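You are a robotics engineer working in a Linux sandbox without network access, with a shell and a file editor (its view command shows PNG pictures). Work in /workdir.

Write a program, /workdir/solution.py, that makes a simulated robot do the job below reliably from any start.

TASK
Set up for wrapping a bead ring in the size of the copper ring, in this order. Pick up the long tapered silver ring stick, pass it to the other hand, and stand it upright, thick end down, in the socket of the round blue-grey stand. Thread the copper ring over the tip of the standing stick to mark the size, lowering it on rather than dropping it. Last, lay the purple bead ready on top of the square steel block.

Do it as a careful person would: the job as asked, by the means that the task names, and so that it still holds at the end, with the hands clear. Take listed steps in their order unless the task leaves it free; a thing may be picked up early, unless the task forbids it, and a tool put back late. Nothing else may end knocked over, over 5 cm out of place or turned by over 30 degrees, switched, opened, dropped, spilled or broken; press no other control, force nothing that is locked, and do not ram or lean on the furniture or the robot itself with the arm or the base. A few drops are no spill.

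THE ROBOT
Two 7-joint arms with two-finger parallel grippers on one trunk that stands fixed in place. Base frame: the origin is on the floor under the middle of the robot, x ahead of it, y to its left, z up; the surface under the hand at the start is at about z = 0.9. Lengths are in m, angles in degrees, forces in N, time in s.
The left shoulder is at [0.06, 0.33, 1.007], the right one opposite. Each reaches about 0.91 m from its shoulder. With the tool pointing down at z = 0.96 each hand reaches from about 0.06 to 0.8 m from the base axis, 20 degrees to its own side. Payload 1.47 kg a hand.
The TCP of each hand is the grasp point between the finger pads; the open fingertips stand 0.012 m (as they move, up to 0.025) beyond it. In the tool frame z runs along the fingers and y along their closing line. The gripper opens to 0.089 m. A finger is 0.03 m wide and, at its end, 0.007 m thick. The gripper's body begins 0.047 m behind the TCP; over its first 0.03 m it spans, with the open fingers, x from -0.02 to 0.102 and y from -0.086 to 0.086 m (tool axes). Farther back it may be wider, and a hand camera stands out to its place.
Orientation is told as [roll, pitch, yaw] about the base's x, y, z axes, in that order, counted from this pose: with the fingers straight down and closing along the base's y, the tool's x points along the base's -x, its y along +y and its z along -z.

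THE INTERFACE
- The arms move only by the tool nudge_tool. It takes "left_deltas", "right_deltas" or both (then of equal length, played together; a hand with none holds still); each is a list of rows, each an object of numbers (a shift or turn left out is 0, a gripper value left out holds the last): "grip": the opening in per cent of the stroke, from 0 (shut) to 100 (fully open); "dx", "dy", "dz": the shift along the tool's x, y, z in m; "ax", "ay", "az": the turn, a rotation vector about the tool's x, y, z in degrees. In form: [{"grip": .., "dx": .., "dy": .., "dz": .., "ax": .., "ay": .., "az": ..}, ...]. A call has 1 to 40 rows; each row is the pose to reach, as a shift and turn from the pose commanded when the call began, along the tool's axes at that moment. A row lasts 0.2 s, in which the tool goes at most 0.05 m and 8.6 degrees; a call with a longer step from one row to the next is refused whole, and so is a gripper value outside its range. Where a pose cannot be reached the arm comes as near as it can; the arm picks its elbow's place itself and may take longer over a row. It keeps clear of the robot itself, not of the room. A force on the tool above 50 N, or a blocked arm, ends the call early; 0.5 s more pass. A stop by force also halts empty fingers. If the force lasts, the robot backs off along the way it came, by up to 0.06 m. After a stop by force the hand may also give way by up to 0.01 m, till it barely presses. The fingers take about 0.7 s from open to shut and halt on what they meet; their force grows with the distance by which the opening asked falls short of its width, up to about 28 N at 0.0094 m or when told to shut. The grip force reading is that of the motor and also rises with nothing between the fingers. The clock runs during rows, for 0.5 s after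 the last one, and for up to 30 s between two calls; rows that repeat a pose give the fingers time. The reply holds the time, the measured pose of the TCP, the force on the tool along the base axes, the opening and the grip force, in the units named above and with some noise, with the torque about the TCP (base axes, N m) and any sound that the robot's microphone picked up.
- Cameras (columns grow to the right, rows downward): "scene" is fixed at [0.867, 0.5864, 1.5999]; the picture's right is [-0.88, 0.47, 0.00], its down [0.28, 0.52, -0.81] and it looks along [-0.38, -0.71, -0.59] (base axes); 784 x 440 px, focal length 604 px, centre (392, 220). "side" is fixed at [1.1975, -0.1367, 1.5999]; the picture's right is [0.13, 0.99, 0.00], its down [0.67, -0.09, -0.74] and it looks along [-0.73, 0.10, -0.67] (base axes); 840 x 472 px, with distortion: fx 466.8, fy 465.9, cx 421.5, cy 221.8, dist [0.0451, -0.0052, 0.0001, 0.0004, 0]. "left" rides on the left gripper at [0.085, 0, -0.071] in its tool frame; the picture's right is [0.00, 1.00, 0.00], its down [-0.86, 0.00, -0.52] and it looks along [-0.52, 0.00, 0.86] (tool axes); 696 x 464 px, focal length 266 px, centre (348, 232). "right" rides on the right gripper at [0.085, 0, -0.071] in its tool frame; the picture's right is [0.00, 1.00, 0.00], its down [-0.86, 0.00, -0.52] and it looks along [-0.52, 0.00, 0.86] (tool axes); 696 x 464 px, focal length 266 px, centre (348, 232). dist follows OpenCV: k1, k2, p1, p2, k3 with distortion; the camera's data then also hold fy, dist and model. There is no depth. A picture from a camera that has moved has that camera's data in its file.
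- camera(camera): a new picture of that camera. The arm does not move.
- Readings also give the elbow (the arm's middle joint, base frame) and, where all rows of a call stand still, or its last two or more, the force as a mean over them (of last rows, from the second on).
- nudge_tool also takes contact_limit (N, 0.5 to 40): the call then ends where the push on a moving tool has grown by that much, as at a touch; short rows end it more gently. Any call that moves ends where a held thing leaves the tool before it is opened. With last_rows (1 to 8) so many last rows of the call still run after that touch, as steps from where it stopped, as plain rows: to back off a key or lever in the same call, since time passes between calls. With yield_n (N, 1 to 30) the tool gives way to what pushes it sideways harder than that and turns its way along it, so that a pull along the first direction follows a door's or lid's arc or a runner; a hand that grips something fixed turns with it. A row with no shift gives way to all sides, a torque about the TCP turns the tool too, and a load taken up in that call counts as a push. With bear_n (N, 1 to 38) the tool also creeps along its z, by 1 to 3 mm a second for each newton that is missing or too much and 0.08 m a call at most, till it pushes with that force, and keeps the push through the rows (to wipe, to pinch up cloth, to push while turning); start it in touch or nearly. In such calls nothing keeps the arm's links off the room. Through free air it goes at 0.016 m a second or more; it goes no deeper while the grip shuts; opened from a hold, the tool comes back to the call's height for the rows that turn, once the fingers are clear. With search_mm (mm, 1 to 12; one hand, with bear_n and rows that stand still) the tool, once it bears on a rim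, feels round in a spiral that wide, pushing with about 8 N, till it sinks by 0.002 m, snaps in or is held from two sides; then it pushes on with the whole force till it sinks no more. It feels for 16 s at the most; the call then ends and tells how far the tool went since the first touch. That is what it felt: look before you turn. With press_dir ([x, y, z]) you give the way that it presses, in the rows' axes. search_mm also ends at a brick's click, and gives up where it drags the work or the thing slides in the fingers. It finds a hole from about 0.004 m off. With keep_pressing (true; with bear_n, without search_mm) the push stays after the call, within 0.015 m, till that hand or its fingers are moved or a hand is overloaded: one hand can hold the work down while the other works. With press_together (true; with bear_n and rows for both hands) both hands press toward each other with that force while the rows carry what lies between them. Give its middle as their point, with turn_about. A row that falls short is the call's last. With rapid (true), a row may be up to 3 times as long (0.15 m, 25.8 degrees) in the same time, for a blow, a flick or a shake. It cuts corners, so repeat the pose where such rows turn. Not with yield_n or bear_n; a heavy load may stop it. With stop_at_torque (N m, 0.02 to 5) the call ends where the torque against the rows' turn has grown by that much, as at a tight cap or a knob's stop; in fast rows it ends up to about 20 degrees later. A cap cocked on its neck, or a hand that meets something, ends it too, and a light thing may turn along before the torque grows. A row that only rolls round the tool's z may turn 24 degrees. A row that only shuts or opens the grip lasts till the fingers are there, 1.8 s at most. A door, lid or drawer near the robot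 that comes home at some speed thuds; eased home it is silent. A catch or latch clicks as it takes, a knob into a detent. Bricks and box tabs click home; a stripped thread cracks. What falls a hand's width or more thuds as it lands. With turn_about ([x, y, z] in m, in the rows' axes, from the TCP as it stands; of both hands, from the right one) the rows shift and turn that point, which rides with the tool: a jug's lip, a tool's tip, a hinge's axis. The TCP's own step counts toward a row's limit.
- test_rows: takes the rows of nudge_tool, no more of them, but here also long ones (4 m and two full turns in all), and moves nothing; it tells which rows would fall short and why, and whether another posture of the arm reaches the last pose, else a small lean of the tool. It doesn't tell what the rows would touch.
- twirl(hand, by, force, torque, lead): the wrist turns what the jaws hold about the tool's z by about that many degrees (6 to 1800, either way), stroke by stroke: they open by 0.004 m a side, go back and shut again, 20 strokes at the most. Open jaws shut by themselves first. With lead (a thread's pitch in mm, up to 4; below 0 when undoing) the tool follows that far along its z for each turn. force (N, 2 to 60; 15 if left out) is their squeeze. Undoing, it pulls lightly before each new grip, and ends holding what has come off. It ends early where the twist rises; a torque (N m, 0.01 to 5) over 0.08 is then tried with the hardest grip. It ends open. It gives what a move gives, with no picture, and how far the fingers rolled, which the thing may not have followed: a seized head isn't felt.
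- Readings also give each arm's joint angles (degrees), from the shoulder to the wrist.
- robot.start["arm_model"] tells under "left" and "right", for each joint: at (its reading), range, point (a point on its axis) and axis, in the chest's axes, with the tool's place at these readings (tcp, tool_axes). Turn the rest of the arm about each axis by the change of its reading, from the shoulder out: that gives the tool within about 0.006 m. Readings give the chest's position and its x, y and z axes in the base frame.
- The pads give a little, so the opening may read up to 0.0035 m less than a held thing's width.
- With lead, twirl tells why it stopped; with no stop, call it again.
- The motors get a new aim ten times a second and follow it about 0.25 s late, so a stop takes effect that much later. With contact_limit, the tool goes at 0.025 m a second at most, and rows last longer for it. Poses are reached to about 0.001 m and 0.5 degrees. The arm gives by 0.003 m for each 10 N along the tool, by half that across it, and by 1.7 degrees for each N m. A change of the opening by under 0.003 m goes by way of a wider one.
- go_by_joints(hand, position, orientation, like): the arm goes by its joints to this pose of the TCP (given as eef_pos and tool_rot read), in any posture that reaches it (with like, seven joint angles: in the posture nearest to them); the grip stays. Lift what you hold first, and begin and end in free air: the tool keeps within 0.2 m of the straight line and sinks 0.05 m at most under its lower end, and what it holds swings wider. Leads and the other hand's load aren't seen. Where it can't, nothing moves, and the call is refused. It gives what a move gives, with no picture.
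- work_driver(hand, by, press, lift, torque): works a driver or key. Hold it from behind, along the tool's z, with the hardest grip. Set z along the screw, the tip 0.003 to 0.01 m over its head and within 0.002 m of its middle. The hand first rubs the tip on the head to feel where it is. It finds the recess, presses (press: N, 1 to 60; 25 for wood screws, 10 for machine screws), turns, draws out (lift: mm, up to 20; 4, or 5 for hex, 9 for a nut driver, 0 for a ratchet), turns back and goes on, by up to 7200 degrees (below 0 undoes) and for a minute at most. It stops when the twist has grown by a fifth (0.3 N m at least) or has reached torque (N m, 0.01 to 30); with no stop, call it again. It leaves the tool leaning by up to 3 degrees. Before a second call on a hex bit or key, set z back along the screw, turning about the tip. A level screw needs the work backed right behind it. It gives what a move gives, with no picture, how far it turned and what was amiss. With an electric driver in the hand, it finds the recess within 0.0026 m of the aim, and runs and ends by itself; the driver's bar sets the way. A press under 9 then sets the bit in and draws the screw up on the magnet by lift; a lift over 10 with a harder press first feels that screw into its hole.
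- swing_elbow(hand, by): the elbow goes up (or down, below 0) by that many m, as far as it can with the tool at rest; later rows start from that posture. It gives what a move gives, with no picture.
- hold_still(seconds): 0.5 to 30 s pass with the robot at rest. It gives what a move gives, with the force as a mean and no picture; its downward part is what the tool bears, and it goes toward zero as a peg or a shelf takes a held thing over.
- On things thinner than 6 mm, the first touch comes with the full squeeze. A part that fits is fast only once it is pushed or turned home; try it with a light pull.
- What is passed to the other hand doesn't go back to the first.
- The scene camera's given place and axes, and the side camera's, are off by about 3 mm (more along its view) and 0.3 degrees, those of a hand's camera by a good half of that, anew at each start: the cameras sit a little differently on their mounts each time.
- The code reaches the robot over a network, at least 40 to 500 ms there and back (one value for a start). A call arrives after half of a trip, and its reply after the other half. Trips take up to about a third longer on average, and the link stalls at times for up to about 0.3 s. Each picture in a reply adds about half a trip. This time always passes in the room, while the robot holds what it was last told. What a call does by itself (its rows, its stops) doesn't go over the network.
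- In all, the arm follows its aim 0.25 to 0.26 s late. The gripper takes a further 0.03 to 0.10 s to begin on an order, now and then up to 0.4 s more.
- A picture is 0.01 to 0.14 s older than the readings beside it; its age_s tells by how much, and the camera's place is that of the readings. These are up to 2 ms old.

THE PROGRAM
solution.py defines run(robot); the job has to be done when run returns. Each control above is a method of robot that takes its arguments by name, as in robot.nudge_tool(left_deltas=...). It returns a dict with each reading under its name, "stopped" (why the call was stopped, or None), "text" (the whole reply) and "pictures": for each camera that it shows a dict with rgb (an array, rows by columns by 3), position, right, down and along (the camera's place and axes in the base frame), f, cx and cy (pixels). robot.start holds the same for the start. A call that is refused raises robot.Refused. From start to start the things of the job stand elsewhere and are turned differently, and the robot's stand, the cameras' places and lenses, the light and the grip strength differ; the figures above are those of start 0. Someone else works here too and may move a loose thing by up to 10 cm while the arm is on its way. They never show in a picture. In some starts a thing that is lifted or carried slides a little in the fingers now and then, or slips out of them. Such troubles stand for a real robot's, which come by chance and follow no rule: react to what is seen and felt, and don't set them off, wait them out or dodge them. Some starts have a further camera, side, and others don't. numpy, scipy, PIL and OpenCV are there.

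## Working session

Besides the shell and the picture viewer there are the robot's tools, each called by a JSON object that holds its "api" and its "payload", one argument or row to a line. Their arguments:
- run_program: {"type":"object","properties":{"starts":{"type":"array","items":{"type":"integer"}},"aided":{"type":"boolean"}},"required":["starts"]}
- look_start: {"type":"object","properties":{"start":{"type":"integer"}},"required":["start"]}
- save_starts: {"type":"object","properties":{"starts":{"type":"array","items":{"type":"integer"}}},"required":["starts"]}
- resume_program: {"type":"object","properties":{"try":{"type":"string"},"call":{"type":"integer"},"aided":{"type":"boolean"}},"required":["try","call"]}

Start 0 reads:
time: 0.0
left_eef_pos: [0.3713, 0.125, 1.1802]
left_tool_rot: [0.0, 0.0, 0.0]
left_force: [-0.2, 0.1, 0.0]
left_wrist_torque: [-0.01, 0.0, 0.01]
left_gripper_width: 0.0888
left_finger_force: 0.1
left_joint angles: [61.7, -17.9, -21.7, 98.2, -6.6, 98.4, -140.0]
left_elbow: [0.0563, 0.3787, 1.3023]
right_eef_pos: [0.3552, -0.1645, 1.2098]
right_tool_rot: [0.0, 0.0, 0.0]
right_force: [0.3, -0.1, 0.4]
right_wrist_torque: [-0.01, 0.01, -0.04]
right_gripper_width: 0.0884
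right_finger_force: 0.0
right_joint angles: [70.8, -24.2, -27.9, 96.2, -11.4, 105.2, -138.0]
right_elbow: [0.0568, -0.4107, 1.2938]
chest position: [0.0001, 0.0, 1.007]
chest axes: [[1.0, -0.0002, 0.0], [0.0002, 1.0, 0.0], [0.0, 0.0, 1.0]]
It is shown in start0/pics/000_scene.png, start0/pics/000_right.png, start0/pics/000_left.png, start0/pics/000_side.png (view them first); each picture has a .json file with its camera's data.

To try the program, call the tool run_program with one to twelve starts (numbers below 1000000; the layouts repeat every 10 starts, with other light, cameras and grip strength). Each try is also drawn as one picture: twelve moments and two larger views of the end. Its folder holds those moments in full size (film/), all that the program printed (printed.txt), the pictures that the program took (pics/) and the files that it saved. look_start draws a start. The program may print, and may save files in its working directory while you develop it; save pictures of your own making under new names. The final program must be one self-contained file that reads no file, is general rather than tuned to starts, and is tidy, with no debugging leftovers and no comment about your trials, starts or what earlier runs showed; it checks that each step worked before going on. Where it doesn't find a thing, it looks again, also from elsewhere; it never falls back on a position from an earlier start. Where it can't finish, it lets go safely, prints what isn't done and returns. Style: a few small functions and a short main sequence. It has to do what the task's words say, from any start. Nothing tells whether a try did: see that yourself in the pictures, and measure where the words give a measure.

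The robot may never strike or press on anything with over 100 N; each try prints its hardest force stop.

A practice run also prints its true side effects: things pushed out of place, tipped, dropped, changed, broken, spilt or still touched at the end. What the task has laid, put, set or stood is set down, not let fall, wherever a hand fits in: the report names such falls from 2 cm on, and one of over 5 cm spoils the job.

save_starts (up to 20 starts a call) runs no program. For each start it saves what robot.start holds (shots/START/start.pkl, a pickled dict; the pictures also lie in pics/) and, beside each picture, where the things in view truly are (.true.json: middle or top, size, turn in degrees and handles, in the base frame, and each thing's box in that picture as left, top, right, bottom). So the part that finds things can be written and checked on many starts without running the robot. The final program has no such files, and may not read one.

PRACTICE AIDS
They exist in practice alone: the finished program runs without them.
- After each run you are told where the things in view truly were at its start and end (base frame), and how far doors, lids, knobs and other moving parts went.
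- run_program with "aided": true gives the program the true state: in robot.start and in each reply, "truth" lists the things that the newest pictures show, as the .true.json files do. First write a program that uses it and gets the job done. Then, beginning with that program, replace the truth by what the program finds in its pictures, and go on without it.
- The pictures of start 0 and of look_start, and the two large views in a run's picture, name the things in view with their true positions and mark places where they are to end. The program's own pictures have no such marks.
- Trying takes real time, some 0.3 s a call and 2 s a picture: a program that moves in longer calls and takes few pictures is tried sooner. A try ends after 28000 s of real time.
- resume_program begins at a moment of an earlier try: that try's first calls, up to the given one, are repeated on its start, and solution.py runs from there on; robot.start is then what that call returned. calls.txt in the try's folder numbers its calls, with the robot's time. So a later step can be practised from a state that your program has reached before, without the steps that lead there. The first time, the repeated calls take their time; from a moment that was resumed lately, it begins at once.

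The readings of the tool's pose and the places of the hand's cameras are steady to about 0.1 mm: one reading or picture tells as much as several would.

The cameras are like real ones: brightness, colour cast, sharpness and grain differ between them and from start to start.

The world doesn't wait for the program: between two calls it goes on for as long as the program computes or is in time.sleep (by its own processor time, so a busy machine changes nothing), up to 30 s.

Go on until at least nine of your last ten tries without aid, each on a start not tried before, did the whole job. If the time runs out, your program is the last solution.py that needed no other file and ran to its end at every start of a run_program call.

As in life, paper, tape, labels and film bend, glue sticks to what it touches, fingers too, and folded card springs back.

```bash
cd /workdir; ls -laR . | head -50; nproc; free -g; python3 -c "import numpy, scipy, cv2, PIL; print(numpy.__version__, scipy.__version__, cv2.__version__, PIL.__version__)"; python3 --version
```

```text
.:
total 16
drwxr-xr-x  4 agent agent 4096 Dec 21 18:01 .
drwxr-xr-x 22 root  root  4096 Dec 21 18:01 ..
drwxr-xr-x  2 agent agent 4096 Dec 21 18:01 pics
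drwxr-xr-x  3 agent agent 4096 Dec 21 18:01 start0

./pics:
total 8
drwxr-xr-x 2 agent agent 4096 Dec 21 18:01 .
drwxr-xr-x 4 agent agent 4096 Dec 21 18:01 ..

./start0:
total 12
drwxr-xr-x 3 agent agent 4096 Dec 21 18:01 .
drwxr-xr-x 4 agent agent 4096 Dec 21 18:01 ..
drwxr-xr-x 2 agent agent 4096 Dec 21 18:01 pics

./start0/pics:
total 1640
drwxr-xr-x 2 agent agent   4096 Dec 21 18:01 .
drwxr-xr-x 3 agent agent   4096 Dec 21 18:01 ..
-rw-r--r-- 1 agent agent    193 Jan  1  1970 000_left.json
-rw-r--r-- 1 agent agent 359342 Jan  1  1970 000_left.png
-rw-r--r-- 1 agent agent    196 Jan  1  1970 000_right.json
-rw-r--r-- 1 agent agent 362272 Jan  1  1970 000_right.png
-rw-r--r-- 1 agent agent    196 Jan  1  1970 000_scene.json
-rw-r--r-- 1 agent agent 450441 Jan  1  1970 000_scene.png
-rw-r--r-- 1 agent agent    276 Jan  1  1970 000_side.json
-rw-r--r-- 1 agent agent 476760 Jan  1  1970 000_side.png
2
               total        used        free      shared  buff/cache   available
Mem:               3           0           3           0           0           3
Swap:              0           0           0
2.3.5 1.16.1 4.12.0 12.3.0
Python 3.13.15
```

View /workdir/start0/pics/000_scene.png

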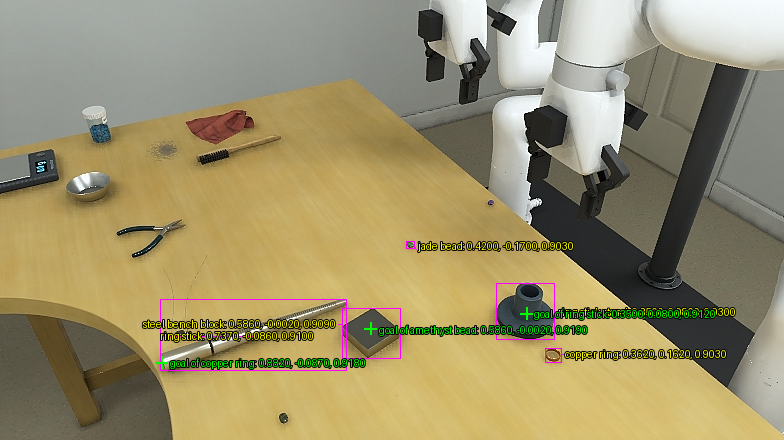

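View /workdir/start0/pics/000_right.png

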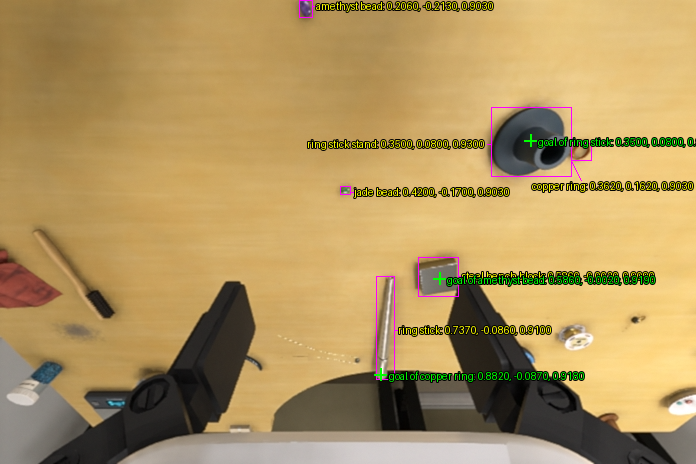

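View /workdir/start0/pics/000_left.png

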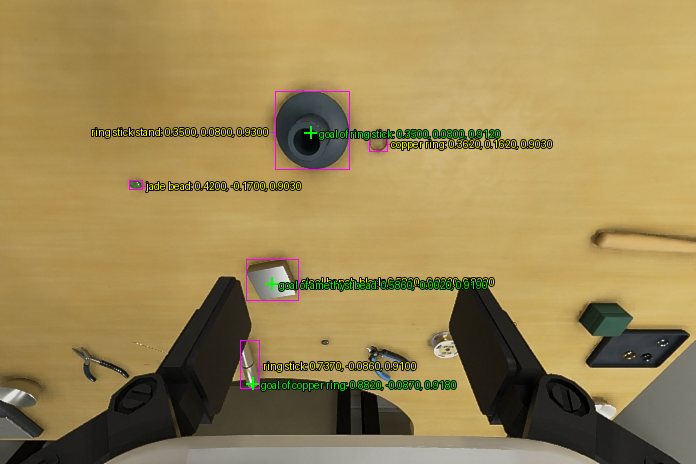

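View /workdir/start0/pics/000_side.png

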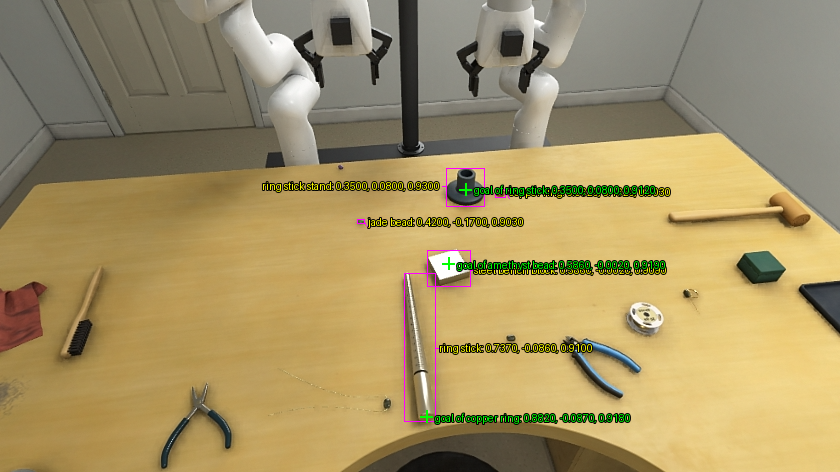

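{"api": "save_starts", "payload": {
  "starts": [0,1,2,3,4,5,6,7,8,9,10,11,12,13,14,15,16,17,18,19]
}}

```text
shots/0: start.pkl, pics/000_scene.true.json, pics/000_right.true.json, pics/000_left.true.json, pics/000_side.true.json
shots/1: start.pkl, pics/000_scene.true.json, pics/000_right.true.json, pics/000_left.true.json, pics/000_side.true.json
shots/2: start.pkl, pics/000_scene.true.json, pics/000_right.true.json, pics/000_left.true.json, pics/000_side.true.json
shots/3: start.pkl, pics/000_scene.true.json, pics/000_right.true.json, pics/000_left.true.json, pics/000_side.true.json
shots/4: start.pkl, pics/000_scene.true.json, pics/000_right.true.json, pics/000_left.true.json, pics/000_side.true.json
shots/5: start.pkl, pics/000_scene.true.json, pics/000_right.true.json, pics/000_left.true.json, pics/000_side.true.json
shots/6: start.pkl, pics/000_scene.true.json, pics/000_right.true.json, pics/000_left.true.json, pics/000_side.true.json
shots/7: start.pkl, pics/000_scene.true.json, pics/000_right.true.json, pics/000_left.true.json, pics/000_side.true.json
shots/8: start.pkl, pics/000_scene.true.json, pics/000_right.true.json, pics/000_left.true.json, pics/000_side.true.json
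shots/9: start.pkl, pics/000_scene.true.json, pics/000_right.true.json, pics/000_left.true.json, pics/000_side.true.json
shots/10: start.pkl, pics/000_scene.true.json, pics/000_right.true.json, pics/000_left.true.json, pics/000_side.true.json
shots/11: start.pkl, pics/000_scene.true.json, pics/000_right.true.json, pics/000_left.true.json, pics/000_side.true.json
shots/12: start.pkl, pics/000_scene.true.json, pics/000_right.true.json, pics/000_left.true.json, pics/000_side.true.json
shots/13: start.pkl, pics/000_scene.true.json, pics/000_right.true.json, pics/000_left.true.json, pics/000_side.true.json
shots/14: start.pkl, pics/000_scene.true.json, pics/000_right.true.json, pics/000_left.true.json, pics/000_side.true.json
shots/15: start.pkl, pics/000_scene.true.json, pics/000_right.true.json, pics/000_left.true.json, pics/000_side.true.json
shots/16: start.pkl, pics/000_scene.true.json, pics/000_right.true.json, pics/000_left.true.json, pics/000_side.true.json
shots/17: start.pkl, pics/000_scene.true.json, pics/000_right.true.json, pics/000_left.true.json, pics/000_side.true.json
shots/18: start.pkl, pics/000_scene.true.json, pics/000_right.true.json, pics/000_left.true.json, pics/000_side.true.json
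shots/19: start.pkl, pics/000_scene.true.json, pics/000_right.true.json, pics/000_left.true.json, pics/000_side.true.json
```

```bash
cd /workdir; cat start0/pics/*.json; ls -R shots | head -60
```

```text
{"position": [0.287, 0.1252, 1.2507], "right": [-0.0017, 1.0, -0.0001], "down": [0.8566, 0.0015, 0.516], "along": [0.516, 0.0008, -0.8566], "f": 266.2, "cx": 348.0, "cy": 232.0, "age_s": 0.054}{"position": [0.2692, -0.1646, 1.2813], "right": [-0.0019, 1.0, 0.0004], "down": [0.8566, 0.0014, 0.5159], "along": [0.5159, 0.0013, -0.8566], "f": 266.2, "cx": 348.0, "cy": 232.0, "age_s": 0.035}{"position": [0.867, 0.5864, 1.5999], "right": [-0.8805, 0.4741, 0.0], "down": [0.2788, 0.5177, -0.8089], "along": [-0.3835, -0.7122, -0.588], "f": 604.4, "cx": 392.0, "cy": 220.0, "age_s": 0.113}{"position": [1.1975, -0.1367, 1.5999], "right": [0.1293, 0.9916, 0.0], "down": [0.6683, -0.0872, -0.7388], "along": [-0.7326, 0.0955, -0.6739], "f": 466.8, "cx": 421.5, "cy": 221.8, "fy": 465.9, "dist": [0.0451, -0.0052, 0.0001, 0.0004, 0], "model": "radial", "age_s": 0.071}shots:
0
1
10
11
12
13
14
15
16
17
18
19
2
3
4
5
6
7
8
9

shots/0:
pics
start.pkl

shots/0/pics:
000_left.json
000_left.png
000_left.true.json
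000_right.json
000_right.png
000_right.true.json
000_scene.json
000_scene.png
000_scene.true.json
000_side.json
000_side.png
000_side.true.json

shots/1:
pics
start.pkl

shots/1/pics:
000_left.json
000_left.png
000_left.true.json
000_right.json
000_right.png
000_right.true.json
000_scene.json
000_scene.png
000_scene.true.json
000_side.json
000_side.png
000_side.true.json

shots/10:
pics
```

```bash
cd /workdir; cat shots/0/pics/000_scene.true.json; echo; cat shots/0/pics/000_right.true.json; echo; python3 -c "
import pickle
s=pickle.load(open('shots/0/start.pkl','rb'))
for k,v in s.items():
    if k=='pictures':
        for c,p in v.items(): print(c,{a:(b.shape if a=='rgb' else b) for a,b in p.items()})
    else: print(k,':',v)
"
```

```text
{"time_s": 0.0, "things": [{"name": "ring stick", "centre": [0.737, -0.086, 0.91], "size": [0.025, 0.025, 0.29], "yaw": 90.0, "tilt": 92, "foot_top_z": [0.891, 0.929], "box": [160, 299, 346, 370]}, {"name": "ring stick stand socket", "top": [0.35, 0.08, 0.912], "size": [0.027, 0.027], "yaw": -90.0}, {"name": "copper ring", "centre": [0.362, 0.162, 0.903], "size": [0.023, 0.023, 0.006], "yaw": -112.0, "tilt": 0, "foot_top_z": [0.9, 0.906], "box": [545, 348, 561, 362]}, {"name": "amethyst bead", "centre": [0.206, -0.213, 0.903], "size": [0.015, 0.011, 0.006], "yaw": -151.0, "tilt": 0, "foot_top_z": [0.9, 0.906]}, {"name": "steel bench block", "top": [0.586, -0.002, 0.919], "size": [0.056, 0.056], "yaw": 5.0}, {"name": "ring stick stand", "centre": [0.35, 0.08, 0.93], "size": [0.09, 0.09, 0.06], "yaw": -90.0, "tilt": 0, "foot_top_z": [0.9, 0.96], "box": [496, 283, 554, 339]}, {"name": "jade bead", "centre": [0.42, -0.17, 0.903], "size": [0.015, 0.011, 0.006], "yaw": -90.0, "tilt": 0, "foot_top_z": [0.9, 0.906], "box": [406, 241, 414,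 248]}, {"name": "steel bench block", "centre": [0.586, -0.002, 0.909], "size": [0.064, 0.064, 0.019], "yaw": 13.0, "tilt": 0, "foot_top_z": [0.9, 0.919], "box": [342, 308, 400, 358]}]}
{"time_s": 0.0, "things": [{"name": "ring stick", "centre": [0.737, -0.086, 0.91], "size": [0.025, 0.025, 0.29], "yaw": 90.0, "tilt": 92, "foot_top_z": [0.891, 0.929], "box": [376, 276, 394, 379]}, {"name": "ring stick stand socket", "top": [0.35, 0.08, 0.912], "size": [0.027, 0.027], "yaw": -90.0}, {"name": "copper ring", "centre": [0.362, 0.162, 0.903], "size": [0.023, 0.023, 0.006], "yaw": -112.0, "tilt": 0, "foot_top_z": [0.9, 0.906], "box": [571, 143, 591, 160]}, {"name": "amethyst bead", "centre": [0.206, -0.213, 0.903], "size": [0.015, 0.011, 0.006], "yaw": -151.0, "tilt": 0, "foot_top_z": [0.9, 0.906], "box": [299, 0, 312, 17]}, {"name": "steel bench block", "top": [0.586, -0.002, 0.919], "size": [0.056, 0.056], "yaw": 5.0}, {"name": "ring stick stand", "centre": [0.35, 0.08, 0.93], "size": [0.09, 0.09, 0.06], "yaw": -90.0, "tilt": 0, "foot_top_z": [0.9, 0.96], "box": [491, 107, 571, 176]}, {"name": "jade bead", "centre": [0.42, -0.17, 0.903], "size": [0.015, 0.011, 0.006], "yaw": -90.0, "tilt": 0, "foot_top_z": [0.9, 0.906], "box": [340, 186, 350, 194]}, {"name": "steel bench block", "centre": [0.586, -0.002, 0.909], "size": [0.064, 0.064, 0.019], "yaw": 13.0, "tilt": 0, "foot_top_z": [0.9, 0.919], "box": [418, 257, 458, 296]}]}
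stopped : None
text : time: 0.0
left_eef_pos: [0.3713, 0.125, 1.1802]
left_tool_rot: [0.0, 0.0, 0.0]
left_force: [-0.2, 0.1, 0.0]
left_wrist_torque: [-0.01, 0.0, 0.01]
left_gripper_width: 0.0888
left_finger_force: 0.1
left_joint angles: [61.7, -17.9, -21.7, 98.2, -6.6, 98.4, -140.0]
left_elbow: [0.0563, 0.3787, 1.3023]
right_eef_pos: [0.3552, -0.1645, 1.2098]
right_tool_rot: [0.0, 0.0, 0.0]
right_force: [0.3, -0.1, 0.4]
right_wrist_torque: [-0.01, 0.01, -0.04]
right_gripper_width: 0.0884
right_finger_force: 0.0
right_joint angles: [70.8, -24.2, -27.9, 96.2, -11.4, 105.2, -138.0]
right_elbow: [0.0568, -0.4107, 1.2938]
chest position: [0.0001, 0.0, 1.007]
chest axes: [[1.0, -0.0002, 0.0], [0.0002, 1.0, 0.0], [0.0, 0.0, 1.0]]
time : 0.0
left_eef_pos : [0.3713, 0.125, 1.1802]
left_tool_rot : [0.0, 0.0, 0.0]
left_force : [-0.2, 0.1, 0.0]
left_wrist_torque : [-0.01, 0.0, 0.01]
left_gripper_width : 0.0888
left_finger_force : 0.1
left_joint angles : [61.7, -17.9, -21.7, 98.2, -6.6, 98.4, -140.0]
left_elbow : [0.0563, 0.3787, 1.3023]
right_eef_pos : [0.3552, -0.1645, 1.2098]
right_tool_rot : [0.0, 0.0, 0.0]
right_force : [0.3, -0.1, 0.4]
right_wrist_torque : [-0.01, 0.01, -0.04]
right_gripper_width : 0.0884
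right_finger_force : 0.0
right_joint angles : [70.8, -24.2, -27.9, 96.2, -11.4, 105.2, -138.0]
right_elbow : [0.0568, -0.4107, 1.2938]
chest position : [0.0001, 0.0, 1.007]
chest axes : [[1.0, -0.0002, 0.0], [0.0002, 1.0, 0.0], [0.0, 0.0, 1.0]]
scene {'position': array([0.867 , 0.5864, 1.5999]), 'right': array([-0.8805,  0.4741,  0.    ]), 'down': array([ 0.2788,  0.5177, -0.8089]), 'along': array([-0.3835, -0.7122, -0.588 ]), 'f': 604.4, 'cx': 392.0, 'cy': 220.0, 'age_s': 0.113, 'rgb': (440, 784, 3)}
right {'position': array([ 0.2692, -0.1646,  1.2813]), 'right': array([-1.9e-03,  1.0e+00,  4.0e-04]), 'down': array([0.8566, 0.0014, 0.5159]), 'along': array([ 0.5159,  0.0013, -0.8566]), 'f': 266.2, 'cx': 348.0, 'cy': 232.0, 'age_s': 0.035, 'rgb': (464, 696, 3)}
left {'position': array([0.287 , 0.1252, 1.2507]), 'right': array([-1.7e-03,  1.0e+00, -1.0e-04]), 'down': array([0.8566, 0.0015, 0.516 ]), 'along': array([ 5.160e-01,  8.000e-04, -8.566e-01]), 'f': 266.2, 'cx': 348.0, 'cy': 232.0, 'age_s': 0.054, 'rgb': (464, 696, 3)}
side {'position': array([ 1.1975, -0.1367,  1.5999]), 'right': array([0.1293, 0.9916, 0.    ]), 'down': array([ 0.6683, -0.0872, -0.7388]), 'along': array([-0.7326,  0.0955, -0.6739]), 'f': 466.8, 'cx': 421.5, 'cy': 221.8, 'fy': 465.9, 'dist': array([ 0.0451, -0.0052,  0.0001,  0.0004,  0.    ]), 'model': 'radial', 'age_s': 0.071, 'rgb': (472, 840, 3)}
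arm_model : {'left': {'at': [61.7, -17.91, -21.68, 98.22, -6.59, 98.45, -140.0], 'range': [[-175.0, 175.0], [-116.0, 118.0], [-175.0, 175.0], [-3.0, 181.0], [-175.0, 175.0], [-95.0, 178.0], [-175.0, 175.0]], 'point': [[0.06, 0.33, 0.0], [0.06, 0.33, 0.0], [0.0173, 0.4093, 0.2788], [0.0564, 0.3777, 0.2938], [0.3129, 0.1739, 0.4202], [0.3129, 0.1739, 0.4202], [0.3711, 0.1251, 0.3232]], 'axis': [[0.0, 0.0, -1.0], [0.8805, 0.4741, 0.0], [0.1458, -0.2708, -0.9515], [0.6516, 0.75, -0.1136], [-0.7576, 0.6359, -0.1468], [0.6429, 0.7659, -0.0001], [0.0001, 0.0, 1.0]], 'slides': [False, False, False, False, False, False, False], 'tcp': [0.3711, 0.1251, 0.1734], 'tool_axes': [[-1.0, 0.0002, 0.0001], [0.0002, 1.0, 0.0], [-0.0001, 0.0, -1.0]]}, 'right': {'at': [70.78, -24.2, -27.89, 96.15, -11.44, 105.2, -138.02], 'range': [[-175.0, 175.0], [-116.0, 118.0], [-175.0, 175.0], [-3.0, 181.0], [-175.0, 175.0], [-95.0, 178.0], [-175.0, 175.0]], 'point': [[0.06, -0.33, 0.0], [0.06, -0.33, 0.0], [0.0205, -0.4434, 0.2673], [0.0576, -0.4115, 0.2863], [0.2988, -0.2153, 0.4494], [0.2988, -0.2153, 0.4494], [0.3553, -0.1644, 0.3525]], 'axis': [[0.0, 0.0, 1.0], [-0.9443, 0.3292, 0.0], [-0.1349, -0.387, 0.9121], [-0.6941, 0.6938, 0.1917], [0.7175, 0.6453, 0.2624], [-0.6688, 0.7435, 0.0003], [0.0, 0.0004, -1.0]], 'slides': [False, False, False, False, False, False, False], 'tcp': [0.3553, -0.1644, 0.2027], 'tool_axes': [[-1.0, 0.0001, 0.0], [0.0001, 1.0, 0.0004], [0.0, 0.0004, -1.0]]}}
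```

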